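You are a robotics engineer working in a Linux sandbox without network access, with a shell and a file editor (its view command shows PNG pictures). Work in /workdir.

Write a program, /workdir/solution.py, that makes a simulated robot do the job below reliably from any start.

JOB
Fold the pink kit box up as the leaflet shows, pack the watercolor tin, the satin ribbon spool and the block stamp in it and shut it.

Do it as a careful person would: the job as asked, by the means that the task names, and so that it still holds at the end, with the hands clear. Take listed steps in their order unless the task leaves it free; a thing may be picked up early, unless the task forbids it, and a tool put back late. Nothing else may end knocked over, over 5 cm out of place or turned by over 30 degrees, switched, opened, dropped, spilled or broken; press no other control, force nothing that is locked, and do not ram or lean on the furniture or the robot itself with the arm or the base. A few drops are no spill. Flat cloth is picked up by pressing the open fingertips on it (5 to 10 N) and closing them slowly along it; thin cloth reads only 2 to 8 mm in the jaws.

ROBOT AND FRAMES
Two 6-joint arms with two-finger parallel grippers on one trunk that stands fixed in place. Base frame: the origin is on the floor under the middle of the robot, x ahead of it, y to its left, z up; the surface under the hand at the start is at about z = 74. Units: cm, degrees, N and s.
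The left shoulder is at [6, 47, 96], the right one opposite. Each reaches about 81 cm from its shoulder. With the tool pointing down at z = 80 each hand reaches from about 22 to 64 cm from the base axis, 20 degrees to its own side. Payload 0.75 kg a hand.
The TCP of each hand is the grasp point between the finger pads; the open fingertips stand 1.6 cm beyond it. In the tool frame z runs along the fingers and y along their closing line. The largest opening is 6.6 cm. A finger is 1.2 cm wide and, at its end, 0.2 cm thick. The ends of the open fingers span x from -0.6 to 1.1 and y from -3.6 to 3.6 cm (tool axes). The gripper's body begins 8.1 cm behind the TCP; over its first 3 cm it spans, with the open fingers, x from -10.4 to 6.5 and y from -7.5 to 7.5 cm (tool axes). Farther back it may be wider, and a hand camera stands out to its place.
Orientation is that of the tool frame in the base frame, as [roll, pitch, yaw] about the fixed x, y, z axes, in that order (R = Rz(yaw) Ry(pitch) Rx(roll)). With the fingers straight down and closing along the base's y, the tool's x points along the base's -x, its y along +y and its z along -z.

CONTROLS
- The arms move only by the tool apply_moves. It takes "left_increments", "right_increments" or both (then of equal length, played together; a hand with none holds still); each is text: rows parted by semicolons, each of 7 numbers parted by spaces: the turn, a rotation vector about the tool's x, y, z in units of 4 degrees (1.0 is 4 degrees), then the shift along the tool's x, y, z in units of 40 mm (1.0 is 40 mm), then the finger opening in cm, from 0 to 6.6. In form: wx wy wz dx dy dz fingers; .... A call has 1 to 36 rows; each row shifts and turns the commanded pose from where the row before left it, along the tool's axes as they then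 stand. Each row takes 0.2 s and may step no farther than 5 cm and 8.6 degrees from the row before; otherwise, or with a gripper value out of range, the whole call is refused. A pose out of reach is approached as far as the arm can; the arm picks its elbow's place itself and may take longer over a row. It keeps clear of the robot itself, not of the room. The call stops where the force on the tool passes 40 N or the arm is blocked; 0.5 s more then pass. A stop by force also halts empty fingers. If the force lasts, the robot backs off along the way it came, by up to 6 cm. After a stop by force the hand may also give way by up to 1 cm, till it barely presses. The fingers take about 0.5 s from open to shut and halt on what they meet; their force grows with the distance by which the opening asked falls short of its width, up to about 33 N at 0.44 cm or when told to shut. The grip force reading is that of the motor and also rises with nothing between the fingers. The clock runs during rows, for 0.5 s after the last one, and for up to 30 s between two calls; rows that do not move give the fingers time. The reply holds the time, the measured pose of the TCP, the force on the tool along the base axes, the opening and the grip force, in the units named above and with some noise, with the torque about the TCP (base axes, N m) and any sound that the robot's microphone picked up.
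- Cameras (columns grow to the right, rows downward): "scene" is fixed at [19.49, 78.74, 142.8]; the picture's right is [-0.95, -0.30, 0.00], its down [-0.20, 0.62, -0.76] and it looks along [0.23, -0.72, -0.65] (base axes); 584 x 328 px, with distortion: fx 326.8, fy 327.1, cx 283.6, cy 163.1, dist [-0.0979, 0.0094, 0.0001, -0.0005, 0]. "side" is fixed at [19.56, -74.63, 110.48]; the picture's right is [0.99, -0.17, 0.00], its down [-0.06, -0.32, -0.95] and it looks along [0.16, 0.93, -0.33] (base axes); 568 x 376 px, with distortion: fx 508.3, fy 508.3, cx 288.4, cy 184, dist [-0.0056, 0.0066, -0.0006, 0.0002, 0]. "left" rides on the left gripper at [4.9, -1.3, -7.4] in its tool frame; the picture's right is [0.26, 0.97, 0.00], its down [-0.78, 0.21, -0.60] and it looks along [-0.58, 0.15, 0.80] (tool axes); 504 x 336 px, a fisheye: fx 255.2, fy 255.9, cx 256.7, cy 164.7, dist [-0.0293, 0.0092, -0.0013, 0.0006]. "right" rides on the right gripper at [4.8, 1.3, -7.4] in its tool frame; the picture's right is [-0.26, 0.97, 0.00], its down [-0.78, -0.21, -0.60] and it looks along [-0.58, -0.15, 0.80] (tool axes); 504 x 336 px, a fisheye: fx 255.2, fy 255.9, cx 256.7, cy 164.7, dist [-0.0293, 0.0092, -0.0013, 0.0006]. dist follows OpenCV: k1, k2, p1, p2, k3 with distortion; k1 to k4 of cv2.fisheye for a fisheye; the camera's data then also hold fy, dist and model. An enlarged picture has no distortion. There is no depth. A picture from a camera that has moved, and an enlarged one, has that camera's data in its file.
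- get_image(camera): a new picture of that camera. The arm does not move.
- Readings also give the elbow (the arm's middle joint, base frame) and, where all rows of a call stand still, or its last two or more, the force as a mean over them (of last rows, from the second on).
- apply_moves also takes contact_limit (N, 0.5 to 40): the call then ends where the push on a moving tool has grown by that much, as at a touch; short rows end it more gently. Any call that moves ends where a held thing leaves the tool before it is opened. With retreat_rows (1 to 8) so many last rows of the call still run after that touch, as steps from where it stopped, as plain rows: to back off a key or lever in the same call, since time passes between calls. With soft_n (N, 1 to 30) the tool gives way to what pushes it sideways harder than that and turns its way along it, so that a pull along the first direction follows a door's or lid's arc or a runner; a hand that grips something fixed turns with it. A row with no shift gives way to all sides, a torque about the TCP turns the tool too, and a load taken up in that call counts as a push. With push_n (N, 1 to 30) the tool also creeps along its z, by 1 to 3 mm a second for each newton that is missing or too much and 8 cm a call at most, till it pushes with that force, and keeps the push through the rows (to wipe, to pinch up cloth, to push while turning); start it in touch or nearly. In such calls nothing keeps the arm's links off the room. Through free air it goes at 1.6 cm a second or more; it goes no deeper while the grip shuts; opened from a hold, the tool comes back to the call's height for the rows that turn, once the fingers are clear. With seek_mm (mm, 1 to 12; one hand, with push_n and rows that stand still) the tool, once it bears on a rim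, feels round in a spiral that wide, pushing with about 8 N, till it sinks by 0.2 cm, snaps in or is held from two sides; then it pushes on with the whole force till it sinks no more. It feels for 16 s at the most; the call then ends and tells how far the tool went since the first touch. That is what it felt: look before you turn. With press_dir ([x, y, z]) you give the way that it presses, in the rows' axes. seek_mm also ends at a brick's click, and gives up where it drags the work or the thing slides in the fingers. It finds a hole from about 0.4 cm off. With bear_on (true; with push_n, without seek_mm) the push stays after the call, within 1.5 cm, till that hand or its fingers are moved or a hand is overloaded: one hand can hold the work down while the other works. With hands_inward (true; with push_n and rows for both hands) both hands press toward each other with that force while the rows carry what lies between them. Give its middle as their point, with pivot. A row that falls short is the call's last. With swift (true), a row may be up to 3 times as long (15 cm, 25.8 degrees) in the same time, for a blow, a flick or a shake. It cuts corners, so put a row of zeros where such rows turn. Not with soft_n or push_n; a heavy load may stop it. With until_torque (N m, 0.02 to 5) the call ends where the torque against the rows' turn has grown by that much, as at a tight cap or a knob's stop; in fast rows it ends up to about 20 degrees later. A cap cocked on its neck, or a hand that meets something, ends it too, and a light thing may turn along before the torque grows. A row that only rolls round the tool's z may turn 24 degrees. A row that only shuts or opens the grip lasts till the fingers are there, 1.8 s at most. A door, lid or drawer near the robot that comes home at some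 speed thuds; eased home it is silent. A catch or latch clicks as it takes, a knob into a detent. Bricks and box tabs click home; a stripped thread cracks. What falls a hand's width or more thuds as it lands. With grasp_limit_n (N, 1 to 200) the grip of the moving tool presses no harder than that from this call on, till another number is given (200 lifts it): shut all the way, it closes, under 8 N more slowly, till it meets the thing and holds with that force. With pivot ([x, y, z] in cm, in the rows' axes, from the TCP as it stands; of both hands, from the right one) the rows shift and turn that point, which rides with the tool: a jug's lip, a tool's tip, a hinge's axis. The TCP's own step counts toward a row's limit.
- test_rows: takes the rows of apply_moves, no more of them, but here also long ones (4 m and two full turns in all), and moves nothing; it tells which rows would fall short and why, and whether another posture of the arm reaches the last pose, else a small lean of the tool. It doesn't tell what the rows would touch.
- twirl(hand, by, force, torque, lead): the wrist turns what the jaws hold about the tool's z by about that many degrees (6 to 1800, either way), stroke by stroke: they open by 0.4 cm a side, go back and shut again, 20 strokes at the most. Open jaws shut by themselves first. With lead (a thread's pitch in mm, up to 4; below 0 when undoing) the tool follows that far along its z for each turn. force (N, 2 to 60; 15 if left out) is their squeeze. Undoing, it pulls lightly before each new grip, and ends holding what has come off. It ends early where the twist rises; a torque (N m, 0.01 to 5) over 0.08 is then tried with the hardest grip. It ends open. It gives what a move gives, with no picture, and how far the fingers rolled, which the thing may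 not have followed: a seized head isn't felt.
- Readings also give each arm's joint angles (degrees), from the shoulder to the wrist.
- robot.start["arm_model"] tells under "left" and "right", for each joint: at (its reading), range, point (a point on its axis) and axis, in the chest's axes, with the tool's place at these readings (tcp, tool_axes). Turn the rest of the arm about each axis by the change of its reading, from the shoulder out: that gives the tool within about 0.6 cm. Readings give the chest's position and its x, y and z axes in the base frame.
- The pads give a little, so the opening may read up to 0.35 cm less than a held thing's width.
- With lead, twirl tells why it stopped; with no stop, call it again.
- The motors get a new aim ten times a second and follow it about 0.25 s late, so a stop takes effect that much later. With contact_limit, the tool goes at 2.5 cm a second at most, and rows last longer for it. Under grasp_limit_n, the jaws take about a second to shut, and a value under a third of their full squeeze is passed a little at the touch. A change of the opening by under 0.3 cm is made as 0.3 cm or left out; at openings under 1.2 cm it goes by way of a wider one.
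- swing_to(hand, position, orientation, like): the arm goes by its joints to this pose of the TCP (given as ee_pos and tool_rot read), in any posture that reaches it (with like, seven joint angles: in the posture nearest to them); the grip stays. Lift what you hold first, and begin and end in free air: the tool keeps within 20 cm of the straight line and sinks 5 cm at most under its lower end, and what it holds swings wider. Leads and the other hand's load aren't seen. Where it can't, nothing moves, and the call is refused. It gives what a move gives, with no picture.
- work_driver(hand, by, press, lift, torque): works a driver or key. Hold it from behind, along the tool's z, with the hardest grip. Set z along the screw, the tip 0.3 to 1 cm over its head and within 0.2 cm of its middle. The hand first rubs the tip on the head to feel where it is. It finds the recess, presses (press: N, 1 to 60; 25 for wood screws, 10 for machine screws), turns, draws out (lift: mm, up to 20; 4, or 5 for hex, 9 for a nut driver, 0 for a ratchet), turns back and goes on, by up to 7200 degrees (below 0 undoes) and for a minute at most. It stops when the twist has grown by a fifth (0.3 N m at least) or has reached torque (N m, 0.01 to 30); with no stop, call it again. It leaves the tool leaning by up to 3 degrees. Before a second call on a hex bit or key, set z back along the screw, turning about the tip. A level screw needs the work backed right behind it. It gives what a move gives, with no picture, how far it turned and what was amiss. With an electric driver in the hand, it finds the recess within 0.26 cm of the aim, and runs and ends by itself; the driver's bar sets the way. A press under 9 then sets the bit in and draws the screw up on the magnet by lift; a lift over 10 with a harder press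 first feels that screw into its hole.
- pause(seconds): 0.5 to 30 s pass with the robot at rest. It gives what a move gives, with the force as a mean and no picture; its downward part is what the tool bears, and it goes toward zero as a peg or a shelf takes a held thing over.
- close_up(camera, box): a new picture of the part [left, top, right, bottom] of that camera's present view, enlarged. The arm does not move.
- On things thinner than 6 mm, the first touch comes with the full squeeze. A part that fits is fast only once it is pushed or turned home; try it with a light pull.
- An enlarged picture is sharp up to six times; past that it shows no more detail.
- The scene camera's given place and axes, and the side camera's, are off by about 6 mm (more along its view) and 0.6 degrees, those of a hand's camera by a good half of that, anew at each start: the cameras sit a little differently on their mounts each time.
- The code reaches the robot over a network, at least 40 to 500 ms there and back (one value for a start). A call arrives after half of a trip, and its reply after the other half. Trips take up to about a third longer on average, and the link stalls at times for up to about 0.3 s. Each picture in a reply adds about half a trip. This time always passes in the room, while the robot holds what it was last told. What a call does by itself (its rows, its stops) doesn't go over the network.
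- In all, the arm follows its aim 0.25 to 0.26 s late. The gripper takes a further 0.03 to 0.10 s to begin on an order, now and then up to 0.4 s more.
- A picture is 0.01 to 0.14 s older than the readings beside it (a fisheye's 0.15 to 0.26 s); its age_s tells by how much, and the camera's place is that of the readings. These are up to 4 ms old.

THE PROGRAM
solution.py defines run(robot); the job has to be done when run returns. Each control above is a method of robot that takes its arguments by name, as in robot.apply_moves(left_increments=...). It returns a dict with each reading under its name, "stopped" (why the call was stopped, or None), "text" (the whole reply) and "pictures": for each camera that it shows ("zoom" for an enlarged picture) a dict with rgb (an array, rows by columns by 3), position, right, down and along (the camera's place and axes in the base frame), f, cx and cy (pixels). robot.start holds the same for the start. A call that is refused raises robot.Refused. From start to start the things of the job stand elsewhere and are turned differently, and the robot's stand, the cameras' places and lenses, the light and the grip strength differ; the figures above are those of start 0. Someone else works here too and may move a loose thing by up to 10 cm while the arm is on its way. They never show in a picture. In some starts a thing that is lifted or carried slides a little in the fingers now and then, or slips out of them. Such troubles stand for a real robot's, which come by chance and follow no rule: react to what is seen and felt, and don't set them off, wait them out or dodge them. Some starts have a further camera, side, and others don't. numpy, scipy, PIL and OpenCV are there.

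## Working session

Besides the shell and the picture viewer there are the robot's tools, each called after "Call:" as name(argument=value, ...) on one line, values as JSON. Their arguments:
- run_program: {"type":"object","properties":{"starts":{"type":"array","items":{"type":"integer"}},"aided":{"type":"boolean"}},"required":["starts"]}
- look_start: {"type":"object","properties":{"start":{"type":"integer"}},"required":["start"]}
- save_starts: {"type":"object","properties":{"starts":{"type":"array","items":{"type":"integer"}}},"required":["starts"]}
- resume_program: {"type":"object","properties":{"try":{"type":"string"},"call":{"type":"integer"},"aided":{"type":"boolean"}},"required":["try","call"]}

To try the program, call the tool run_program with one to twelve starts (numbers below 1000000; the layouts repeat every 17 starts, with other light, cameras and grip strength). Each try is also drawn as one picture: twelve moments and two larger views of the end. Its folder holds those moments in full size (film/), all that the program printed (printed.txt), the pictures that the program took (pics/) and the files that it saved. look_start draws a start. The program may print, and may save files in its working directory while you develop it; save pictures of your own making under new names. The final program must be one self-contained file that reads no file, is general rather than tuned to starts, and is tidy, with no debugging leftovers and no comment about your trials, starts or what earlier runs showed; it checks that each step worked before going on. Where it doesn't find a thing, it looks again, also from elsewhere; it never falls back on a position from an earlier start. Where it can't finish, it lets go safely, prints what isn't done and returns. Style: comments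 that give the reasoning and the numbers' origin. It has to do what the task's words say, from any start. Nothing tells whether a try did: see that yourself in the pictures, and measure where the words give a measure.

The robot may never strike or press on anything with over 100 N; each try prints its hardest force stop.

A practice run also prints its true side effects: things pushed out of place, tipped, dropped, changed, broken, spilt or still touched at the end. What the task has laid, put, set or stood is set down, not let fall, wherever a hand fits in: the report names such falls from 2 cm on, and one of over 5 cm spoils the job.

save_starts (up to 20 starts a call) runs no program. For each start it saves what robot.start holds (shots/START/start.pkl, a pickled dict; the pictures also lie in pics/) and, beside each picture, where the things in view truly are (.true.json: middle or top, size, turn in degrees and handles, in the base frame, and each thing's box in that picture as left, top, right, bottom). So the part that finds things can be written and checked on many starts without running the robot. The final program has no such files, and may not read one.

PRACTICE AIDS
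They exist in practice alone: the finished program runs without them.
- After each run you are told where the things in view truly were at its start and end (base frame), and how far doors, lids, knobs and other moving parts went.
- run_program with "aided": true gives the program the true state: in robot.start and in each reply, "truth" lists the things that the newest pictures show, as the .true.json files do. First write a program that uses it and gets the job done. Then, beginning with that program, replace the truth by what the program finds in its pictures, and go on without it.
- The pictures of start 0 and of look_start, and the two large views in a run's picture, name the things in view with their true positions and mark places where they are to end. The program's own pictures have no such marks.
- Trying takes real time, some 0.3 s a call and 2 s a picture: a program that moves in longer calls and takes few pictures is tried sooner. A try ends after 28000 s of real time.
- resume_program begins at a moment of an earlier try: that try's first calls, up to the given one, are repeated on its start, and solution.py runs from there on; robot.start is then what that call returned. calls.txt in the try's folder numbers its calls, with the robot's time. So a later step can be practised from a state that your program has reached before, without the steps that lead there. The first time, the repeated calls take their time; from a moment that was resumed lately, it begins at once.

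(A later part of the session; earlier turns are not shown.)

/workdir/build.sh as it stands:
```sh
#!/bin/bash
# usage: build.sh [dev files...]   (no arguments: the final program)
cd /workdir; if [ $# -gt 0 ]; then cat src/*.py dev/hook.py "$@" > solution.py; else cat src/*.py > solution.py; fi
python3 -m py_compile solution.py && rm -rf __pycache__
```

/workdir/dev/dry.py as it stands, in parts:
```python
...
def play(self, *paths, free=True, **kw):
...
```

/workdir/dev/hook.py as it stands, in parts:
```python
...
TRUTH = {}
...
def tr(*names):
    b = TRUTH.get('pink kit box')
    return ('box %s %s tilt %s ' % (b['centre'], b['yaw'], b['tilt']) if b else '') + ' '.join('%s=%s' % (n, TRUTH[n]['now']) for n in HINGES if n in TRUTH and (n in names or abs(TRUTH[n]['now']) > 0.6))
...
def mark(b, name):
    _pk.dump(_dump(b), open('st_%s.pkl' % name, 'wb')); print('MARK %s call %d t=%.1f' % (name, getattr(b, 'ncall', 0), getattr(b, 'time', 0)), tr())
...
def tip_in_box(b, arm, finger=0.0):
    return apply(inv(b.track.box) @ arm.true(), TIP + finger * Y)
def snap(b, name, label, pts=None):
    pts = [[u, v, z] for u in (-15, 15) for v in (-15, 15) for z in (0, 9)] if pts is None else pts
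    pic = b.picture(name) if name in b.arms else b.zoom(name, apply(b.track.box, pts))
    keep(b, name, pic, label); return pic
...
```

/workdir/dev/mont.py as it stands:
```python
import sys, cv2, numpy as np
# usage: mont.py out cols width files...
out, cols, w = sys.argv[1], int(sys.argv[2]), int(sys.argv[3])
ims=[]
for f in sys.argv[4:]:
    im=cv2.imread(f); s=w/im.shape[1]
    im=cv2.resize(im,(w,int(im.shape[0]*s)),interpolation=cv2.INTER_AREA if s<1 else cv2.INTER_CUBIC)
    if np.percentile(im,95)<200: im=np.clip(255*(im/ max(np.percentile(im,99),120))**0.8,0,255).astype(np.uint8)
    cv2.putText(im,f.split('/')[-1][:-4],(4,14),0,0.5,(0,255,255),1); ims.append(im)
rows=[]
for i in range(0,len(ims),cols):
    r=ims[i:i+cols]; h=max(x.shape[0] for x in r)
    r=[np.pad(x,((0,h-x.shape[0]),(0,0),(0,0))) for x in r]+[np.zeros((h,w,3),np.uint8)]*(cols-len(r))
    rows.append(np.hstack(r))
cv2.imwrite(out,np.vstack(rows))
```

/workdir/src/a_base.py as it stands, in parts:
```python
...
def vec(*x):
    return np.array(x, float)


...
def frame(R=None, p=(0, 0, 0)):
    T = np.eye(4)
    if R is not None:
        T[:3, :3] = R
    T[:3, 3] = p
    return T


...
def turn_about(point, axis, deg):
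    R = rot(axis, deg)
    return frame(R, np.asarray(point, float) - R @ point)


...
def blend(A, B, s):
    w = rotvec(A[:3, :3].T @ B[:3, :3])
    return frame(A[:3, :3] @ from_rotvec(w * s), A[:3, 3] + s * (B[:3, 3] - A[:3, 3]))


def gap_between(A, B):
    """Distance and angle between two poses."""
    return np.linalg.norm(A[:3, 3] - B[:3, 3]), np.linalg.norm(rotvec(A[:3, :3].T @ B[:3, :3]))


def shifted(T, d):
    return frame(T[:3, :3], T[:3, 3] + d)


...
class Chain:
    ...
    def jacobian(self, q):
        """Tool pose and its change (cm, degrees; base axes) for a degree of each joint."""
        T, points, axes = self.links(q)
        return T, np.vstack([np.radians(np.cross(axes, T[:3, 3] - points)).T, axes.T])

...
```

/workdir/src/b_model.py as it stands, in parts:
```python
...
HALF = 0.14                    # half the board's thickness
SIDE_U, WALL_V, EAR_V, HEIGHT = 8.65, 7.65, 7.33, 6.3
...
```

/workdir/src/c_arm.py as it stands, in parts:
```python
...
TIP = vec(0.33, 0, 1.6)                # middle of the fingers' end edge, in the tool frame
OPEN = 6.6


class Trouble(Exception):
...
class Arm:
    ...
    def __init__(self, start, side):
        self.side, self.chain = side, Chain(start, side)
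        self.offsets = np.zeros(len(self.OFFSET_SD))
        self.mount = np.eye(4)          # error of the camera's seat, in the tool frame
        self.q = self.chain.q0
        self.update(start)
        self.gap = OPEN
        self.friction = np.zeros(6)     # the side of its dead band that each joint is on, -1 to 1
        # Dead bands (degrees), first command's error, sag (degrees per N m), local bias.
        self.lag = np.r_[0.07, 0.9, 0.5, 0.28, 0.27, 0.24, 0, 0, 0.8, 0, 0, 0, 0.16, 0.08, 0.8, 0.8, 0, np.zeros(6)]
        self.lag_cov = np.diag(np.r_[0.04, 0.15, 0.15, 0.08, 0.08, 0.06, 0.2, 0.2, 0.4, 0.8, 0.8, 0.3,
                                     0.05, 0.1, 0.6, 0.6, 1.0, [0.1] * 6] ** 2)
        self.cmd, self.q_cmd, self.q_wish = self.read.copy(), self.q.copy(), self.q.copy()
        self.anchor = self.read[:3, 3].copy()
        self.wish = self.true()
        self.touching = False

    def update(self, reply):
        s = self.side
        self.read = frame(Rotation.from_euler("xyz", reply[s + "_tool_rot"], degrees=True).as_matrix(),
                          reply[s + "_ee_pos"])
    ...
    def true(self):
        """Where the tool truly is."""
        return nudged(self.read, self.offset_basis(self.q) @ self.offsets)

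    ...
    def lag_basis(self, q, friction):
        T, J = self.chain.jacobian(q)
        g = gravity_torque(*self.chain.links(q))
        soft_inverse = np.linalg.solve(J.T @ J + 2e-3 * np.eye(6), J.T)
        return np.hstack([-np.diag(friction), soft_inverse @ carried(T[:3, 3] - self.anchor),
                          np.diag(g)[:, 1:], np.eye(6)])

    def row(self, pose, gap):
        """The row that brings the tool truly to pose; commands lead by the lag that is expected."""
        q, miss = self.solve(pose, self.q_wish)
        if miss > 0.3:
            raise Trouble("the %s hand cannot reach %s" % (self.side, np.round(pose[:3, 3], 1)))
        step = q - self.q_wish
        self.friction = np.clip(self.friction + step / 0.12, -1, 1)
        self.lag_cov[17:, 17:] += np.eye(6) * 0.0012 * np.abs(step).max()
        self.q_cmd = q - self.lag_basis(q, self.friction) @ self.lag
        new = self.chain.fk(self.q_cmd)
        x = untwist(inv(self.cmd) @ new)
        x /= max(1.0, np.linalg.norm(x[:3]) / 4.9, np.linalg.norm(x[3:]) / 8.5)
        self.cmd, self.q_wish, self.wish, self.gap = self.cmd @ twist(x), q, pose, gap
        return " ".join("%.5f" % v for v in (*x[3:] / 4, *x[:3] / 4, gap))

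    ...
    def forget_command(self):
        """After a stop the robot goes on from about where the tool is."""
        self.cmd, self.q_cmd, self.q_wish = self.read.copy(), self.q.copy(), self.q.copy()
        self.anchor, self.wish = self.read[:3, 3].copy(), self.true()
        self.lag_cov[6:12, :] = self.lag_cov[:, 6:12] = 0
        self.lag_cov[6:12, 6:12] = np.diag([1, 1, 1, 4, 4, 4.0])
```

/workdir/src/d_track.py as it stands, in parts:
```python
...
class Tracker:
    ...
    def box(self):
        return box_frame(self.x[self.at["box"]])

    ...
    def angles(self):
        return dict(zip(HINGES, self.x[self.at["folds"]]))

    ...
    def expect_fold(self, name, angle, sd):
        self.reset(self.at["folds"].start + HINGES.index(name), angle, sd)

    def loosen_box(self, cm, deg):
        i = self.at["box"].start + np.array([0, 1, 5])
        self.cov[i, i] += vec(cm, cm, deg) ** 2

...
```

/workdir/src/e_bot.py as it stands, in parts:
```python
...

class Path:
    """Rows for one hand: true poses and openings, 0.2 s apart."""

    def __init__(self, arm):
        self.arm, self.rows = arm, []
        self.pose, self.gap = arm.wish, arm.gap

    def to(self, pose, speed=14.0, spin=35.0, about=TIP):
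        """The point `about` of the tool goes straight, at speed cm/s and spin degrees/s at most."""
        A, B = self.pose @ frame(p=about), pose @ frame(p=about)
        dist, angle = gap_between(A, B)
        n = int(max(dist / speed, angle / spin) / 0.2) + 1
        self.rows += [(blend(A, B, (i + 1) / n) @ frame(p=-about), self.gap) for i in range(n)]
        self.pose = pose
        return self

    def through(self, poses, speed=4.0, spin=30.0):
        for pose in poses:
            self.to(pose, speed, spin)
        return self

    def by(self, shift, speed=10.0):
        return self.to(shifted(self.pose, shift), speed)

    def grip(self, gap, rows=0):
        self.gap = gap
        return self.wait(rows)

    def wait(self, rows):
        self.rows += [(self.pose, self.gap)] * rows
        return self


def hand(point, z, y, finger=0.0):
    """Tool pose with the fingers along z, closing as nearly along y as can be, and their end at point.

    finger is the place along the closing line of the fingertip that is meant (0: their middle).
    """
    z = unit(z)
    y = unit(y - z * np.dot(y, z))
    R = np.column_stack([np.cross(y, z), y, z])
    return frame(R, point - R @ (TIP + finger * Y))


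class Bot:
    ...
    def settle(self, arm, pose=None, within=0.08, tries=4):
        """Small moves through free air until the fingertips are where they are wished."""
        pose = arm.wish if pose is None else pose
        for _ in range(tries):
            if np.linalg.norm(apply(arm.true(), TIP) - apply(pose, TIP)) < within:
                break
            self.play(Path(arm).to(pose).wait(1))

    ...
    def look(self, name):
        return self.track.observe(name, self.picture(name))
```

```bash
cd /workdir && cat dev/x1.py dev/x2.py dev/x3.py dev/dry.py m.sh dev/common.py; ls start0 start0/pics; ls runs/010_start5 runs/010_start5/*| head -60
```

```text
def begin(robot):
    b = Bot(robot); _truth(robot.start)
    t = TRUTH['pink kit box']
    b.track.x[b.track.at['box']] = [*t['centre'][:2], TABLE_Z + HALF, 0, 0, t['yaw']]
    for s, a in b.arms.items():
        a.mount = seat_camera(a, b.first[s]); print(s, untwist(a.mount))
    for n in ('scene', 'side', 'left', 'right'):
        print(n, b.track.observe(n, b.first[n]))
    B = b.track.box
    def H(p, z, y, f=0): return B @ hand(vec(*p), vec(*z), vec(*y), f)
    L = [H((-4, 16, 16), (0, 0, -1), (0, 1, 0)), H((2, 14, 10), (0.3, -0.3, -1), (1, 0, 0)), H((-6, 16, 10), (0.3, -0.4, -1), (-1, 0.5, 0)), H((-6, 22, 12), (-0.3, 0.1, -1), (0, 1, 0))]
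    R = [H((-6, -14, 16), (0, 0.2, -1), (0, 1, 0)), H((-4, -16, 10), (0, 0.3, -1), (-1, 0, 0)), H((0, -10, 10), (0.3, 0.7, -1), (-1, 0.6, 0)), H((-4, -16, 12), (0.4, 0.3, -1), (0.5, 1, 0))]
    for l, r in zip(L, R):
        b.play(Path(b.left).to(l).wait(1), Path(b.right).to(r).wait(1))
        for a in (b.left, b.right):
            e = apply(a.true(), TIP) - apply(a.wish, TIP); old = a.true()
            print(a.side, 'miss', e, b.look(a.side), 'changed', untwist(inv(old) @ a.true()))
    print(b.track.x[b.track.at['box']], tr())
    return b
def run(robot):
    b = begin(robot); mark(b, 'cal')
    B = b.track.box
    def H(p, z, y, f=0): return B @ hand(vec(*p), vec(*z), vec(*y), f)
    rng = np.random.default_rng(0)
    a = b.left
    for k in range(6):
        T = H((rng.uniform(-10, 10), rng.uniform(5, 12), rng.uniform(2, 5)), (0.1, -0.2, -1), (0, 1, 0))
        b.play(Path(a).to(shifted(T, 2 * Z)).to(T, 4).wait(1))
        for i in range(4):
            print('  ', k, i, apply(a.true(), TIP) - apply(T, TIP), a.q - a.q_wish, a.friction)
            if i < 3: b.play(Path(a).to(T).wait(1))
def run(robot):
    b = restore(Bot, robot, '007_start5', 'cal')
    B = b.track.box
    def H(p, z, y, f=0): return B @ hand(vec(*p), vec(*z), vec(*y), f)
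    L, R = b.left, b.right
    hold = H((-4, 1, HALF), (0, 0.6, -1), (1, 0, 0))
    zt = (-0.12, -0.3, -1)
    def at(r, th, v=1):
        return H((SIDE_U + r * np.cos(np.radians(th)), v, r * np.sin(np.radians(th)) - HALF), zt, (1, 0, 0), 3.3)
    b.play(Path(R).to(shifted(hold, 2 * Z)).to(shifted(hold, 0.4 * Z), 3).wait(1), Path(L).to(shifted(at(6.55, 0), 4 * Z)).to(shifted(at(6.55, 0), 0.8 * Z), 4).wait(1))
    print(b.look('left'), b.look('right'))
    B = b.track.box
    b.settle(L, shifted(at(6.5, 0), 0.5 * Z)); b.settle(R)
    b.play(Path(R).to(shifted(hold, -1.0 * Z), 2).wait(2), free=False)
    print('hold', tip_in_box(b, R))
    b.play(Path(L).to(shifted(at(6.5, 0), -0.0 * Z), 1.5).wait(1), free=False)
    print('down', tip_in_box(b, L, 3.3))
    b.play(Path(L).to(at(5.6, 0), 1.5).wait(1), free=False)
    print('in', tip_in_box(b, L, 3.3))
    pts = [[u, v, z] for u in (4, 18) for v in (-8, 8) for z in (0, 7)]
    snap(b, 'scene', 'in', pts); print(tr('sideR'))
    t0 = 0
    for t1 in (8, 20, 45, 70):
        b.play(Path(L).through([at(5.6 - 0.012 * t, t) for t in np.linspace(t0, t1, 6)[1:]], 2).wait(1), free=False); t0 = t1
        snap(b, 'scene', 'a%d' % t1, pts)
        print(t1, tip_in_box(b, L, 3.3), tr('sideR'))
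    snap(b, 'left', 'end')
    mark(b, 'up')
def run(robot):
    b = restore(Bot, robot, '007_start5', 'cal')
    B = b.track.box
    def H(p, z, y, f=0): return B @ hand(vec(*p), vec(*z), vec(*y), f)
    L = b.left
    T = H((0, 14, HALF), (0, -0.3, -1), (1, 0, 0))
    b.play(Path(L).to(shifted(T, 2 * Z)).to(shifted(T, 0.4 * Z), 3).wait(1))
    b.play(Path(L).to(shifted(T, -0.5 * Z), 2).wait(2), free=False)
    if 'DRY' in globals(): return
    q0 = L.q_cmd.copy(); rng = np.random.default_rng(1); log = []
    for k in range(40):
        q = q0 + rng.uniform(-1, 1, 6) * vec(1.0, 0.5, 0.5, 1.5, 1.0, 3)
        new = L.chain.fk(q); x = untwist(inv(L.cmd) @ new); L.cmd = new
        row = ' '.join('%.5f' % v for v in (*x[3:] / 8, *x[:3] / 8, 6.6))
        r = b.call('apply_moves', left_increments=row + ';' + row + ';0 0 0 0 0 0 6.6' * 4)
        if r['stopped']: print(r['text']); break
        log.append((q, L.q.copy(), r['left_mean force'], r['left_wrist_torque'], L.chain.jacobian(L.q)[1]))
    _pk.dump(log, open('log.pkl', 'wb'))
"""Dry run of solution.py: perfect arms, no pictures. Reports reach use and clearances."""
import sys, os, pickle, numpy as np
os.makedirs('/tmp/dry', exist_ok=True); os.chdir('/tmp/dry')
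g = {'__name__': 'dry'}; exec(compile(open('/workdir/solution.py').read(), 'solution.py', 'exec'), g)
Bot, Arm = g['Bot'], g['Arm']
stat = {'t': 0, 'calls': 0}
def play(self, *paths, free=True, **kw):
    n = max(len(p.rows) for p in paths); stat['t'] += n * 0.2 + 0.8; stat['calls'] += 1
    for p in paths: p.wait(n - len(p.rows))
    for i in range(n):
        for p in paths:
            a = p.arm; q0 = a.q_wish.copy(); a.row(*p.rows[i]); a.q = a.q_wish.copy(); a.read = a.chain.fk(a.q); a.opening = a.gap
            m = np.minimum(a.q - a.chain.lo, a.chain.hi - a.q)
            if m.min() < 4 or a.q[2] < 25 or np.abs(a.q - q0).max() > 16:
                k = (a.side, stat['calls'])
                if k not in stat: stat[k] = 1; print('  !! joints', a.side, 'call', stat['calls'], 'row', i, np.round(a.q), 'step %.0f' % np.abs(a.q - q0).max())
        if 'dry_check' in g: g['dry_check'](self, stat)
    return {}
Bot.play = play
Bot.look = lambda *a, **k: (1, 0)
Bot.settle = lambda self, arm, pose=None, **k: pose is None or play(self, g['Path'](arm).to(pose))
Bot.call = lambda *a, **k: {}
g['snap'] = lambda *a, **k: None; g['mark'] = lambda *a, **k: None; g['DRY'] = True
class R: start = None
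if len(sys.argv) > 1: R.start = pickle.load(open('/workdir/shots/%s/start.pkl' % sys.argv[1], 'rb'))
out = sys.stdout
g['print'] = lambda *a, **k: None
g['run'](R()); print('dry ok: %d moves, %.0f s' % (stat['calls'], stat['t']))
#!/bin/bash
# montage of the newest run's snaps: m.sh [cols] [width] [pattern]
cd /workdir; R=${RUN:-$(ls -d runs/* | tail -1)}; python3 dev/mont.py pics/m.png ${1:-3} ${2:-500} $(ls $R/s/*.png | grep -E "${3:-.}")
import sys, json, pickle, glob, os
sys.path.insert(0,'/workdir')
def load_src(upto=None):
    g={}
    for f in sorted(glob.glob('/workdir/src/*.py')):
        exec(compile(open(f).read(),f,'exec'),g)
        if upto and upto in f: break
    return g
import cv2, numpy as np
def load_pic(path,Picture):
    path=path[:-4] if path.endswith('.png') else path
    d=json.load(open(path+'.json')); d['rgb']=cv2.imread(path+'.png')[...,::-1].copy()
    return Picture(d)
def truth_of(s):
    T={}
    for c in ['scene','left','right','side']:
        f=f'/workdir/shots/{s}/pics/000_{c}.true.json'
        if os.path.exists(f):
            for t in json.load(open(f))['things']: T[t['name']]=t
    return T
def start_of(s): return pickle.load(open(f'/workdir/shots/{s}/start.pkl','rb'))
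start0:
pics

start0/pics:
000_left.json
000_left.png
000_right.json
000_right.png
000_scene.json
000_scene.png
000_side.json
000_side.png
runs/010_start5/calls.txt
runs/010_start5/film.png
runs/010_start5/printed.txt
runs/010_start5/solution.py
runs/010_start5/st_up.pkl

runs/010_start5:
calls.txt
film
film.png
pics
printed.txt
s
solution.py
st_up.pkl

runs/010_start5/film:
00_18s.png
01_18s.png
02_23s.png
03_23s.png
04_28s.png
05_28s.png
06_34s.png
07_34s.png
08_41s.png
09_41s.png
10_44s.png
11_44s.png

runs/010_start5/pics:
016_right.json
016_right.png
018_left.json
018_left.png
020_right.json
020_right.png
033_zoom.json
033_zoom.png
035_zoom.json
035_zoom.png
037_zoom.json
037_zoom.png
040_zoom.json
040_zoom.png
042_zoom.json
042_zoom.png
043_left.json
043_left.png

runs/010_start5/s:
026_in_scene.pkl
026_in_scene.png
028_a8_scene.pkl
028_a8_scene.png
030_a20_scene.pkl
030_a20_scene.png
032_a45_scene.pkl
032_a45_scene.png
034_a70_scene.pkl
```

View /workdir/start0/pics/000_scene.png

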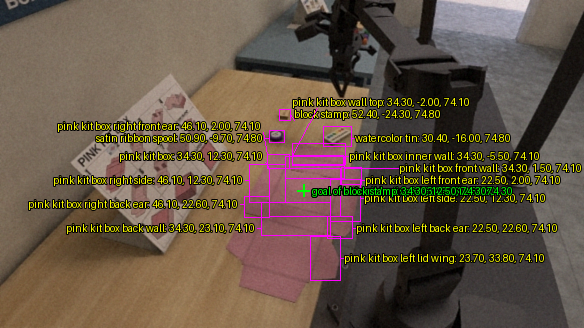

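View /workdir/start0/pics/000_side.png

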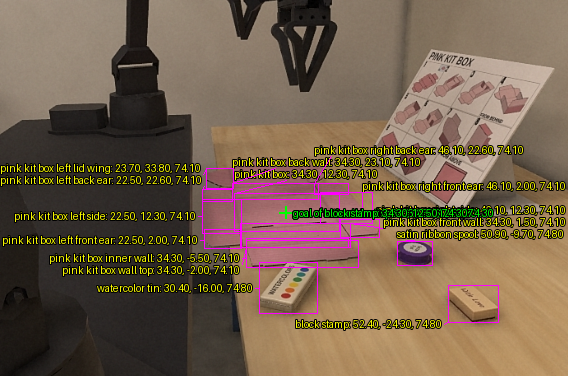

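```bash
cd /workdir && python3 - <<'E'
import re
s=open('src/c_arm.py').read()
s=s.replace('''OPEN = 6.6
''','''OPEN = 6.6
STIFFNESS = vec(0.85, 4.0, 4.0, 1.3, 0.7, 0.18)      # N m for a degree that a joint trails its command
''')
s=s.replace('''        self.touching = False

    def update''','''        self.touching = False
        self.load = np.zeros(6)         # what the tool is asked to exert: N and N cm about the TCP
        self.lead = np.zeros(6)         # the joints' lead that exerts it

    def update''')
s=s.replace('''    def row(self, pose, gap):
        """The row that brings the tool truly to pose; commands lead by the lag that is expected."""''','''    def row(self, pose, gap, load):
        """The row that brings the tool truly to pose; commands lead by the lag and by the load."""''')
s=s.replace('''        self.friction = np.clip(self.friction + step / 0.12, -1, 1)
''','''        lead = self.chain.jacobian(q)[1].T @ (load * vec(1, 1, 1, *[np.pi / 180] * 3)) * 0.573 / STIFFNESS
        self.friction = np.clip(self.friction + (step + 0.2 * (lead - self.lead)) / 0.12, -1, 1)
        self.load, self.lead = load, lead
''')
s=s.replace('self.q_cmd = q - self.lag_basis(q, self.friction) @ self.lag','self.q_cmd = q + lead - self.lag_basis(q, self.friction) @ self.lag')
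s=s.replace('''        self.anchor, self.wish = self.read[:3, 3].copy(), self.true()
''','''        self.anchor, self.wish = self.read[:3, 3].copy(), self.true()
        self.load, self.lead = np.zeros(6), np.zeros(6)
''')
open('src/c_arm.py','w').write(s)
s=open('src/e_bot.py').read()
a=s.index('class Path:'); b=s.index('def hand(')
s=s[:a]+'''class Path:
    """Rows for one hand, 0.2 s apart: true poses, openings, and the load that the tool exerts."""

    def __init__(self, arm):
        self.arm, self.rows = arm, []
        self.pose, self.gap, self.load = arm.wish, arm.gap, arm.load

    def to(self, pose, speed=14.0, spin=35.0, push=None, at=TIP, gap=None, rows=1):
        """The tool's point `at` goes straight (cm/s, degrees/s), and ends pushing with `push` (N)."""
        A, B = self.pose @ frame(p=at), pose @ frame(p=at)
        dist, angle = gap_between(A, B)
        n = max(int(max(dist / speed, angle / spin) / 0.2) + 1, rows)
        load = np.zeros(6) if push is None else np.r_[push, np.cross(pose[:3, :3] @ at, push)]
        gap = self.gap if gap is None else gap
        for s in np.arange(1, n + 1) / n:
            self.rows.append((blend(A, B, s) @ frame(p=-at), self.gap + s * (gap - self.gap),
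                              self.load + s * (load - self.load)))
        self.pose, self.gap, self.load = pose, gap, load
        return self

    def through(self, poses, speed=4.0, spin=30.0):
        for pose in poses:
            self.to(pose, speed, spin)
        return self

    def by(self, shift, speed=10.0):
        return self.to(shifted(self.pose, shift), speed)

    def grip(self, gap, rows=0):
        self.gap = gap
        return self.wait(rows)

    def wait(self, rows):
        self.rows += [(self.pose, self.gap, self.load)] * rows
        return self


'''+s[b:]
open('src/e_bot.py','w').write(s)
E
cat >> dev/hook.py <<'E'
_restore0 = restore
def restore(cls, robot, run, name):
    b = _restore0(cls, robot, run, name)
    for a in b.arms.values():
        if not hasattr(a, 'load'): a.load, a.lead = np.zeros(6), np.zeros(6)
    return b
E
cat > dev/x4.py <<'E'
def run(robot):
    b = restore(Bot, robot, '007_start5', 'cal')
    B = b.track.box
    L, R = b.left, b.right
    def pinch(th, gap, dz=0):
        # hand in the side's frame, inner fingertip at the crease
        T = hand(vec(SIDE_U + 0.1, 0, HALF + 0.14 + dz), vec(0, -0.3, -1), X, -gap / 2)
        return b.track.box @ turn_about((SIDE_U, 0, HALF), -Y, th - 2.6) @ T
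    def inner(gap): return TIP - gap / 2 * Y
    b.play(Path(L).to(pinch(0, OPEN, 3)).to(pinch(0, OPEN, 0.7), 4).wait(1), Path(R).by(6 * Z - 6 * Y))
    print(b.look('left'))
    b.settle(L, pinch(0, OPEN, 0.5))
    mark(b, 'over')
    pts = [[u, v, z] for u in (4, 18) for v in (-8, 8) for z in (0, 7)]
    def say(l):
        print(l, 'in', tip_in_box(b, L, -L.opening / 2), 'out', tip_in_box(b, L, L.opening / 2), 'gap', L.opening, 'F', L.force, tr('sideR'))
    b.play(Path(L).to(pinch(0, OPEN), 1.5).to(pinch(0, OPEN), push=-12 * Z, at=TIP - 2.0 * Y, rows=4).wait(2), free=False)
    snap(b, 'side', 'down', pts); say('down')
    g = 5.9
    b.play(Path(L).to(pinch(0, g), push=-12 * Z, at=TIP - 2.0 * Y, gap=g, rows=3).wait(3), free=False)
    snap(b, 'side', 'shut', pts); say('shut')
    for t0, t1 in ((0, 6), (6, 15), (15, 35)):
        p = Path(L)
        for t in np.linspace(t0, t1, 6)[1:]:
            p.to(pinch(t, g), push=-12 * Z, at=inner(g))
        b.play(p.wait(1), free=False)
        snap(b, 'side', 'a%d' % t1, pts); say(t1)
    mark(b, 'up')
    b.play(Path(L).to(pinch(35, OPEN), push=-5 * Z, at=inner(g), gap=OPEN, rows=3).wait(2).by(3 * Z).wait(2))
    snap(b, 'side', 'free', pts); say('free')
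E
./build.sh dev/x4.py && python3 dev/dry.py; python3 - <<'E'
import json
d=json.load(open('/workdir/shots/5/pics/000_scene.true.json'))
for t in d['things'][:5]: print(t)
E
```

```text
  !! joints left call 7 row 4 [ 43.  40.  97. -48.  15.  -7.] step 23
dry ok: 8 moves, 18 s
{'name': 'pink kit box', 'centre': [38.0, 11.0, 74.1], 'size': [17.3, 15.3, 0.3], 'yaw': 1.0, 'tilt': 0, 'foot_top_z': [74.0, 74.3], 'box': [280, 168, 359, 221]}
{'name': 'watercolor tin', 'centre': [38.4, -21.9, 74.8], 'size': [10.0, 4.5, 1.6], 'yaw': 172.0, 'tilt': 0, 'foot_top_z': [74.0, 75.6], 'box': [346, 128, 379, 146]}
{'name': 'pink kit box inside', 'top': [38.0, 11.2, 74.3], 'size': [14.6, 11.6], 'yaw': 1.0}
{'name': 'satin ribbon spool', 'centre': [53.6, -11.0, 74.8], 'size': [5.2, 5.2, 1.6], 'yaw': -19.0, 'tilt': 0, 'foot_top_z': [74.0, 75.6], 'box': [301, 133, 317, 144]}
{'name': 'block stamp', 'centre': [56.0, -22.8, 74.8], 'size': [5.5, 3.6, 1.7], 'yaw': -151.0, 'tilt': 0, 'foot_top_z': [74.0, 75.7], 'box': [311, 118, 326, 126]}
```

Call:
resume_program(try="007_start5", call=12, aided=true)

```text
start 5: the program ran to its end; ended at 39 s after 18 calls; force stops 0; side effects: none; picture: runs/013_start5/film.png
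truly, at the start (base frame, cm): pink kit box middle [38.0, 11.0, 74.1], turned 1.0 degrees; watercolor tin middle [38.4, -21.9, 74.8], turned 172.0 degrees; pink kit box inside top [38.0, 11.2, 74.3], turned 1.0 degrees; satin ribbon spool middle [53.6, -11.0, 74.8], turned -19.0 degrees; block stamp middle [56.0, -22.8, 74.8], turned -151.0 degrees; pink kit box inner wall middle [38.3, -6.8, 74.1], turned to -0.0 degrees (shut 90.0, open 0.0); pink kit box left side middle [26.2, 10.8, 74.1], turned to -0.0 degrees (shut 90.0, open 0.0); pink kit box wall top middle [38.3, -3.3, 74.1], turned to -0.0 degrees (shut 90.0, open 0.0); pink kit box left front ear middle [26.4, 0.5, 74.1], turned to -0.0 degrees (shut 90.0, open 0.0); pink kit box front wall middle [38.2, 0.2, 74.1], turned to -0.0 degrees (shut 90.0, open 0.0); pink kit box left back ear middle [26.0, 21.0, 74.1], turned to 0.0 degrees (shut 90.0, open 0.0); pink kit box back wall middle [37.8, 21.8, 74.1], turned to -0.0 degrees (shut 90.0, open 0.0); pink kit box right front ear middle [50.0, 1.0, 74.1], turned to -0.0 degrees (shut 90.0, open 0.0); pink kit box right side middle [49.8, 11.2, 74.1], turned to -0.0 degrees (shut 90.0, open 0.0); pink kit box left lid wing middle [27.0, 32.3, 74.1], turned to 0.0 degrees (shut 90.0, open 0.0); pink kit box right back ear middle [49.6, 21.5, 74.1], turned to 0.0 degrees (shut 90.0, open 0.0)
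truly, at the end (base frame, cm): pink kit box middle [37.6, 11.2, 74.2], turned 2.0 degrees; watercolor tin middle [38.4, -21.9, 74.8], turned 172.0 degrees; pink kit box inside top [37.6, 11.3, 74.3], turned 2.0 degrees; satin ribbon spool middle [53.6, -11.0, 74.8], turned -19.0 degrees; block stamp middle [56.0, -22.8, 74.8], turned -151.0 degrees; pink kit box right side middle [49.4, 11.5, 74.2], turned to 0.2 degrees (shut 90.0, open 0.0); pink kit box right front ear middle [49.7, 1.2, 74.2], turned to -0.0 degrees (shut 90.0, open 0.0); pink kit box right back ear middle [49.1, 21.8, 74.2], turned to 0.0 degrees (shut 90.0, open 0.0); pink kit box front wall middle [38.0, 0.3, 74.2], turned to 0.0 degrees (shut 90.0, open 0.0); pink kit box back wall middle [37.3, 22.0, 74.2], turned to -0.0 degrees (shut 90.0, open 0.0); pink kit box wall top middle [38.1, -3.2, 74.2], turned to 0.0 degrees (shut 90.0, open 0.0); pink kit box inner wall middle [38.2, -6.6, 74.2], turned to -0.0 degrees (shut 90.0, open 0.0); pink kit box right lid wing middle [47.6, 32.9, 74.2], turned to 0.0 degrees (shut 90.0, open 0.0); pink kit box left side middle [25.8, 10.8, 74.2], turned to 0.0 degrees (shut 90.0, open 0.0); pink kit box left front ear middle [26.1, 0.5, 74.2], turned to 0.0 degrees (shut 90.0, open 0.0); pink kit box lid middle [37.0, 32.3, 74.1], turned to 0.0 degrees (shut 90.0, open 0.0)
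truly, parts that move: pink kit box inner wall turns from 90 (shut) to 0 (open) degrees: -0 at the start, -0 to -0 on the way, -0 at the end; pink kit box left side turns from 90 (shut) to 0 (open) degrees: -0 at the start, -0 to -0 on the way, 0 at the end; pink kit box wall top turns from 90 (shut) to 0 (open) degrees: -0 at the start, -0 to -0 on the way, 0 at the end; pink kit box left front ear turns from 90 (shut) to 0 (open) degrees: -0 at the start, -0 to -0 on the way, 0 at the end; pink kit box front wall turns from 90 (shut) to 0 (open) degrees: -0 at the start, -0 to -0 on the way, 0 at the end; pink kit box left back ear turns from 90 (shut) to 0 (open) degrees: 0 at the start, 0 to 0 on the way, 0 at the end; pink kit box back wall turns from 90 (shut) to 0 (open) degrees: -0 at the start, -0 to -0 on the way, -0 at the end; pink kit box right front ear turns from 90 (shut) to 0 (open) degrees: -0 at the start, -0 to -0 on the way, -0 at the end
(np.float64(1.0), 81)
MARK over call 18 t=26.4 box [38.0, 11.0, 74.1] 1.0 tilt 0 
down in [8.76 0.11 0.23] out [15.28  0.07 -0.07] gap 6.53 F [-5.2  3.7 21.4] box [38.0, 11.0, 74.1] 1.0 tilt 0 sideR=0.0
shut in [8.86 0.18 0.22] out [14.93  0.16 -0.05] gap 6.07 F [ 8.9 -4.8  5.8] box [38.0, 11.0, 74.1] 1.0 tilt 0 sideR=0.1
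6 in [8.78 0.28 0.21] out [14.78  0.29  0.54] gap 6.01 F [11.5 -6.8  4.3] box [37.9, 11.1, 74.1] 2.0 tilt 0 sideR=5.6
15 in [8.65 0.36 0.25] out [14.53  0.4   1.5 ] gap 6.01 F [10.2 -6.8  6.3] box [37.8, 11.1, 74.1] 2.0 tilt 0 sideR=13.7
35 in [8.66 0.44 0.23] out [13.6   0.45  3.33] gap 5.84 F [ 4.9 -4.8  5.5] box [37.8, 11.1, 74.1] 2.0 tilt 0 sideR=0.3
MARK up call 28 t=36.4 box [37.8, 11.1, 74.1] 2.0 tilt 0 
free in [8.75 0.1  3.32] out [14.26  0.09  6.83] gap 6.53 F [ 4.3 -4.1 -5.6] box [37.6, 11.2, 74.2] 2.0 tilt 0 sideR=0.2
```

```bash
cd /workdir && ./m.sh 3 560; cat runs/013_start5/calls.txt | cut -c1-220 | tail -20
```

```text
11 17.6 s get_image
12 17.9 s get_image
13 22.2 s apply_moves
14 22.2 s get_image
15 23.5 s apply_moves
16 24.4 s apply_moves
17 25.4 s apply_moves
18 26.4 s apply_moves
19 28.6 s apply_moves
20 28.7 s close_up
21 30.6 s apply_moves
22 30.6 s close_up
23 32.5 s apply_moves
24 32.6 s close_up
25 34.4 s apply_moves
26 34.5 s close_up
27 36.4 s apply_moves
28 36.4 s close_up
29 38.9 s apply_moves
30 39.0 s close_up
```

View /workdir/pics/m.png

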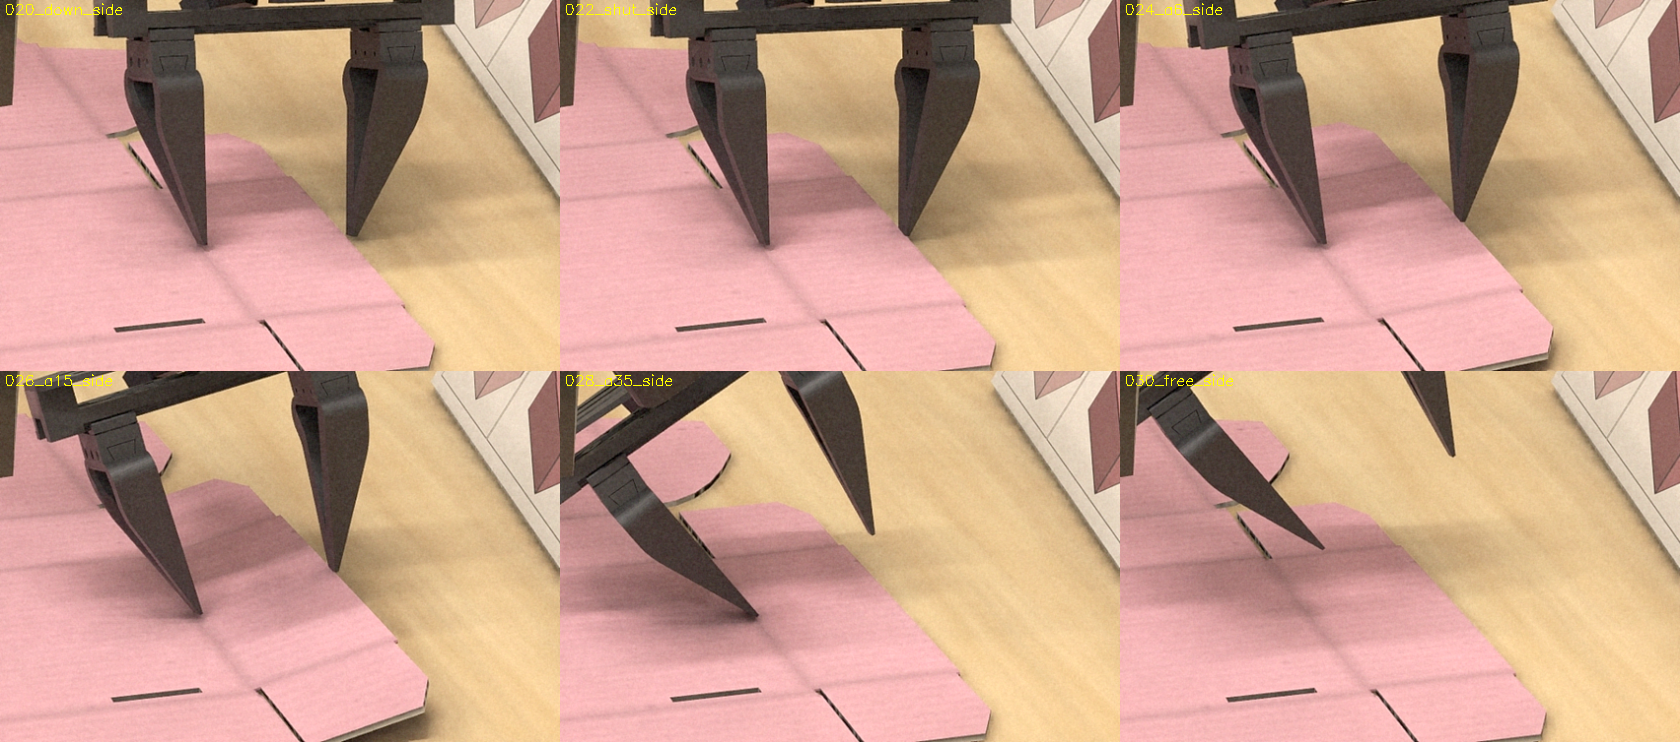

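```bash
cd /workdir && cat > dev/x4.py <<'E'
def run(robot):
    b = restore(Bot, robot, '013_start5', 'over')
    L, R = b.left, b.right
    def pinch(th, gap, dz=0, lean=-0.3):
        T = hand(vec(SIDE_U + 0.1, 0, HALF + 0.14 + dz), vec(0, lean, -1), X, -gap / 2)
        return b.track.box @ turn_about((SIDE_U, 0, HALF), -Y, th - 2.6) @ T
    def inner(gap): return TIP - gap / 2 * Y
    pts = [[u, v, z] for u in (4, 18) for v in (-8, 8) for z in (0, 7)]
    def say(l):
        print(l, 'in', tip_in_box(b, L, -L.opening / 2), 'out', tip_in_box(b, L, L.opening / 2), 'gap', L.opening, tr('sideR'))
    for g, N, top in ((5.9, 14, 28), (5.7, 18, 28), (5.7, 18, 45)):
        b.play(Path(L).to(pinch(0, OPEN), 1.5).to(pinch(0, OPEN), push=-N * Z, at=TIP - 1.0 * Y, rows=4).wait(1), free=False)
        say('down')
        b.play(Path(L).to(pinch(0, g), push=-N * Z, at=TIP - 1.0 * Y, gap=g, rows=3).wait(1), free=False)
        say('shut')
        p = Path(L)
        for t in np.arange(0, top + 0.1, 5.6)[1:]:
            p.to(pinch(t, g), push=-N * Z, at=inner(g))
        b.play(p, free=False); say('rolled')
        snap(b, 'side', 'a%d' % top, pts); say(top)
        b.play(Path(L).to(pinch(top, OPEN), push=-5 * Z, at=inner(g), gap=OPEN, rows=3).wait(2).by(4 * Z).to(pinch(0, OPEN, 5)).wait(1))
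        b.track.loosen_box(0.4, 1); b.track.expect_fold('sideR', 3, 5)
        print(b.look('left')); say('free')
        if 'DRY' not in globals() and TRUTH['sideR']['now'] > 2: break
        b.play(Path(L).to(pinch(0, OPEN, 0.5), 4).wait(1)); b.settle(L)
E
./build.sh dev/x4.py && python3 dev/dry.py
```

```text
  !! joints left call 13 row 5 [ 43.  40.  96. -39.  16. -16.] step 25
  !! joints left call 14 row 8 [ 44.  34.  99. -53.  18.  -3.] step 35
dry ok: 15 moves, 35 s
```

Call:
resume_program(try="013_start5", call=18, aided=true)

```text
start 5: the program ran to its end; ended at 46 s after 13 calls; force stops 0; side effects: none; picture: runs/014_start5/film.png
truly, at the start (base frame, cm): pink kit box middle [38.0, 11.0, 74.1], turned 1.0 degrees; watercolor tin middle [38.4, -21.9, 74.8], turned 172.0 degrees; pink kit box inside top [38.0, 11.2, 74.3], turned 1.0 degrees; satin ribbon spool middle [53.6, -11.0, 74.8], turned -19.0 degrees; block stamp middle [56.0, -22.8, 74.8], turned -151.0 degrees; pink kit box inner wall middle [38.3, -6.8, 74.1], turned to -0.0 degrees (shut 90.0, open 0.0); pink kit box left side middle [26.2, 10.8, 74.1], turned to -0.0 degrees (shut 90.0, open 0.0); pink kit box wall top middle [38.3, -3.3, 74.1], turned to -0.0 degrees (shut 90.0, open 0.0); pink kit box left front ear middle [26.4, 0.5, 74.1], turned to -0.0 degrees (shut 90.0, open 0.0); pink kit box front wall middle [38.2, 0.2, 74.1], turned to -0.0 degrees (shut 90.0, open 0.0); pink kit box left back ear middle [26.0, 21.0, 74.1], turned to 0.0 degrees (shut 90.0, open 0.0); pink kit box back wall middle [37.8, 21.8, 74.1], turned to -0.0 degrees (shut 90.0, open 0.0); pink kit box right front ear middle [50.0, 1.0, 74.1], turned to -0.0 degrees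 (shut 90.0, open 0.0); pink kit box right side middle [49.8, 11.2, 74.1], turned to -0.0 degrees (shut 90.0, open 0.0); pink kit box left lid wing middle [27.0, 32.3, 74.1], turned to 0.0 degrees (shut 90.0, open 0.0); pink kit box right back ear middle [49.6, 21.5, 74.1], turned to 0.0 degrees (shut 90.0, open 0.0)
truly, at the end (base frame, cm): pink kit box middle [37.3, 11.2, 74.2], turned 3.0 degrees; watercolor tin middle [38.4, -21.9, 74.8], turned 172.0 degrees; pink kit box inside top [37.3, 11.4, 74.3], turned 3.0 degrees; satin ribbon spool middle [53.6, -11.0, 74.8], turned -19.0 degrees; block stamp middle [56.0, -22.8, 74.8], turned -151.0 degrees; pink kit box right side middle [49.1, 11.7, 74.5], turned to 6.1 degrees (shut 90.0, open 0.0); pink kit box right front ear middle [49.6, 1.5, 74.5], turned to 0.0 degrees (shut 90.0, open 0.0); pink kit box right back ear middle [48.6, 22.0, 74.5], turned to 0.0 degrees (shut 90.0, open 0.0); pink kit box front wall middle [37.8, 0.4, 74.2], turned to 0.0 degrees (shut 90.0, open 0.0); pink kit box back wall middle [36.8, 22.0, 74.2], turned to -0.0 degrees (shut 90.0, open 0.0); pink kit box wall top middle [38.0, -3.1, 74.2], turned to 0.0 degrees (shut 90.0, open 0.0); pink kit box inner wall middle [38.1, -6.6, 74.2], turned to 0.0 degrees (shut 90.0, open 0.0); pink kit box right lid wing middle [46.9, 33.1, 74.2], turned to 0.0 degrees (shut 90.0, open 0.0); box leaflet middle [73.5, 17.0, 87.3], turned -97.0 degrees; pink kit box left front ear middle [26.0, 0.4, 74.2], turned to 0.0 degrees (shut 90.0, open 0.0); pink kit box left side middle [25.5, 10.6, 74.2], turned to 0.0 degrees (shut 90.0, open 0.0)
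truly, parts that move: pink kit box inner wall turns from 90 (shut) to 0 (open) degrees: -0 at the start, -0 to -0 on the way, 0 at the end; pink kit box left side turns from 90 (shut) to 0 (open) degrees: -0 at the start, -0 to -0 on the way, 0 at the end; pink kit box wall top turns from 90 (shut) to 0 (open) degrees: -0 at the start, -0 to -0 on the way, 0 at the end; pink kit box left front ear turns from 90 (shut) to 0 (open) degrees: -0 at the start, -0 to -0 on the way, 0 at the end; pink kit box front wall turns from 90 (shut) to 0 (open) degrees: -0 at the start, -0 to -0 on the way, 0 at the end; pink kit box left back ear turns from 90 (shut) to 0 (open) degrees: 0 at the start, 0 to 0 on the way, 0 at the end; pink kit box back wall turns from 90 (shut) to 0 (open) degrees: -0 at the start, -0 to -0 on the way, -0 at the end; pink kit box right front ear turns from 90 (shut) to 0 (open) degrees: -0 at the start, -0 to -0 on the way, 0 at the end
down in [8.75 0.1  0.26] out [15.28  0.06 -0.05] gap 6.53 box [38.0, 11.0, 74.1] 1.0 tilt 0 sideR=0.0
shut in [8.91 0.17 0.22] out [15.01  0.14 -0.06] gap 6.11 box [38.1, 11.0, 74.1] 1.0 tilt 0 sideR=0.0
rolled in [8.73 0.53 0.2 ] out [14.03  0.55  2.64] gap 5.84 box [37.9, 11.1, 74.1] 2.0 tilt 0 sideR=0.2
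28 in [8.73 0.53 0.2 ] out [14.03  0.55  2.64] gap 5.84 box [37.9, 11.1, 74.1] 2.0 tilt 0 sideR=0.2
(np.float64(1.0), 76)
free in [9.37 0.17 5.29] out [15.94  0.13  5.  ] gap 6.57 box [37.6, 11.2, 74.2] 2.0 tilt 0 sideR=0.1
down in [8.8  0.05 0.21] out [15.32  0.03 -0.07] gap 6.53 box [37.6, 11.2, 74.1] 2.0 tilt 0 sideR=0.1
shut in [8.87 0.11 0.21] out [14.8   0.15 -0.01] gap 5.94 box [37.6, 11.2, 74.1] 2.0 tilt 0 sideR=0.2
rolled in [8.67 0.29 0.33] out [14.03  0.39  2.81] gap 5.91 box [37.4, 11.2, 74.1] 3.0 tilt 0 sideR=26.8
28 in [8.67 0.29 0.33] out [14.03  0.39  2.81] gap 5.91 box [37.4, 11.2, 74.1] 3.0 tilt 0 sideR=26.9
(np.float64(1.0), 79)
free in [ 9.12 -0.17  5.11] out [15.71 -0.3   4.79] gap 6.6 box [37.3, 11.2, 74.2] 3.0 tilt 0 sideR=6.1
```

```bash
cd /workdir
cat > dev/x5.py <<'E'
def run(robot):
    b = restore(Bot, robot, '013_start5', 'over')
    L, R = b.left, b.right
    dry = 'DRY' in globals()
    def H(p, z, y, f=0): return b.track.box @ hand(vec(*p), vec(*z), vec(*y), f)
    def pinch(th, gap, dz=0, lean=-0.45, u=0.1):
        T = hand(vec(SIDE_U + u, 0, HALF + 0.2 + dz), vec(0, lean, -1), X, -gap / 2)
        return b.track.box @ turn_about((SIDE_U, 0, HALF), -Y, th - 2.6) @ T
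    def inner(gap): return TIP - gap / 2 * Y
    pts = [[u, v, z] for u in (-2, 18) for v in (-13, 13) for z in (0, 8)]
    def say(l):
        print(l, 'in', tip_in_box(b, L, -L.opening / 2), 'out', tip_in_box(b, L, L.opening / 2), 'gap', L.opening, tr('sideR'))
    th = 0
    for top in (40, 35):
        g, N = 6.23 * np.cos(np.radians(th)) - (0.55 if th < 3 else 0.35), 18
        b.play(Path(L).to(pinch(0, OPEN, 0.3), 4).to(pinch(0, OPEN), 1.5).to(pinch(0, OPEN), push=-N * Z, at=TIP - 1.0 * Y, rows=4).wait(1), free=False)
        b.play(Path(L).to(pinch(0, g), push=-N * Z, at=TIP - 1.0 * Y, gap=g, rows=3).wait(2), free=False)
        say('shut')
        p = Path(L)
        for t in np.arange(0, top + 0.1, 5)[1:]:
            p.to(pinch(t, g), push=-N * Z, at=inner(g))
        b.play(p, free=False); say('rolled')
        snap(b, 'side', 'a%d' % top, pts)
        p = Path(L)
        for t in np.arange(top, top - 20.1, -5)[1:]:
            p.to(pinch(t, g), push=-N * Z * (t - top + 25) / 25, at=inner(g))
        b.play(p.to(pinch(top - 20, OPEN), gap=OPEN, rows=3).wait(1).by(3 * Z).to(pinch(0, OPEN, 4)).wait(1))
        th = 15 if dry else TRUTH['sideR']['now']
        b.track.loosen_box(0.4, 1); b.track.expect_fold('sideR', th, 3)
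        print(b.look('left'), b.track.angles['sideR']); say('free')
    mark(b, 'half')
    hold = H((0, -3, HALF + 0.25), (0, 0.7, -1), (1, 0, 0))
    def at(th, r, below):
        return H((SIDE_U + r * np.cos(np.radians(th)), 3, r * np.sin(np.radians(th)) - below), (0, -0.45, -1), (1, 0, 0), 3.3)
    b.play(Path(R).to(shifted(hold, 3 * Z)).to(shifted(hold, 0.4 * Z), 4).wait(1), Path(L).to(shifted(at(th, 6.8, 1.8), 3 * Z)).to(at(th, 6.8, 1.8)).wait(1))
    b.play(Path(R).to(hold, 1.5).to(hold, push=-15 * Z, rows=3).wait(1), free=False)
    say('held')
    p = Path(L)
    for t in np.arange(th, 90.1, 6):
        p.to(at(t, 6.3, 1.8), push=-b.track.box[:3, 0] * (4 if t < 60 else 2), at=TIP + 3.3 * Y)
    b.play(p.wait(1), free=False); say('90')
    snap(b, 'side', 'p90', pts)
    for top in (95, 105, 112, 118):
        def over(t): return H((SIDE_U + 0.14 + 4.5 / np.tan(np.radians(t)), 3, 4.5), (0, -0.45, -1), (1, 0, 0), 3.3)
        b.play(Path(L).to(over(top), 3, push=-b.track.box[:3, 0] * 2, at=TIP + 3.3 * Y).wait(1), free=False); say(top)
        b.play(Path(L).to(over(top - 32), 4).wait(1)); say('  free')
        if not dry and TRUTH['sideR']['now'] > 86: break
    snap(b, 'side', 'end', pts); snap(b, 'scene', 'end', pts); snap(b, 'left', 'end'); snap(b, 'right', 'end')
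    mark(b, 'sideR')
E
./build.sh dev/x5.py && python3 dev/dry.py
```

```text
  !! joints left call 3 row 6 [ 40.  39. 101. -16.   4. -42.] step 33
  !! joints left call 4 row 0 [  40.   39.  101. -104.    3.   47.] step 35
  !! joints left call 7 row 6 [ 40.  39. 101. -16.   4. -42.] step 34
  !! joints left call 8 row 0 [ 39.  40.  97.  16.  10. -72.] step 31
dry ok: 19 moves, 46 s
```

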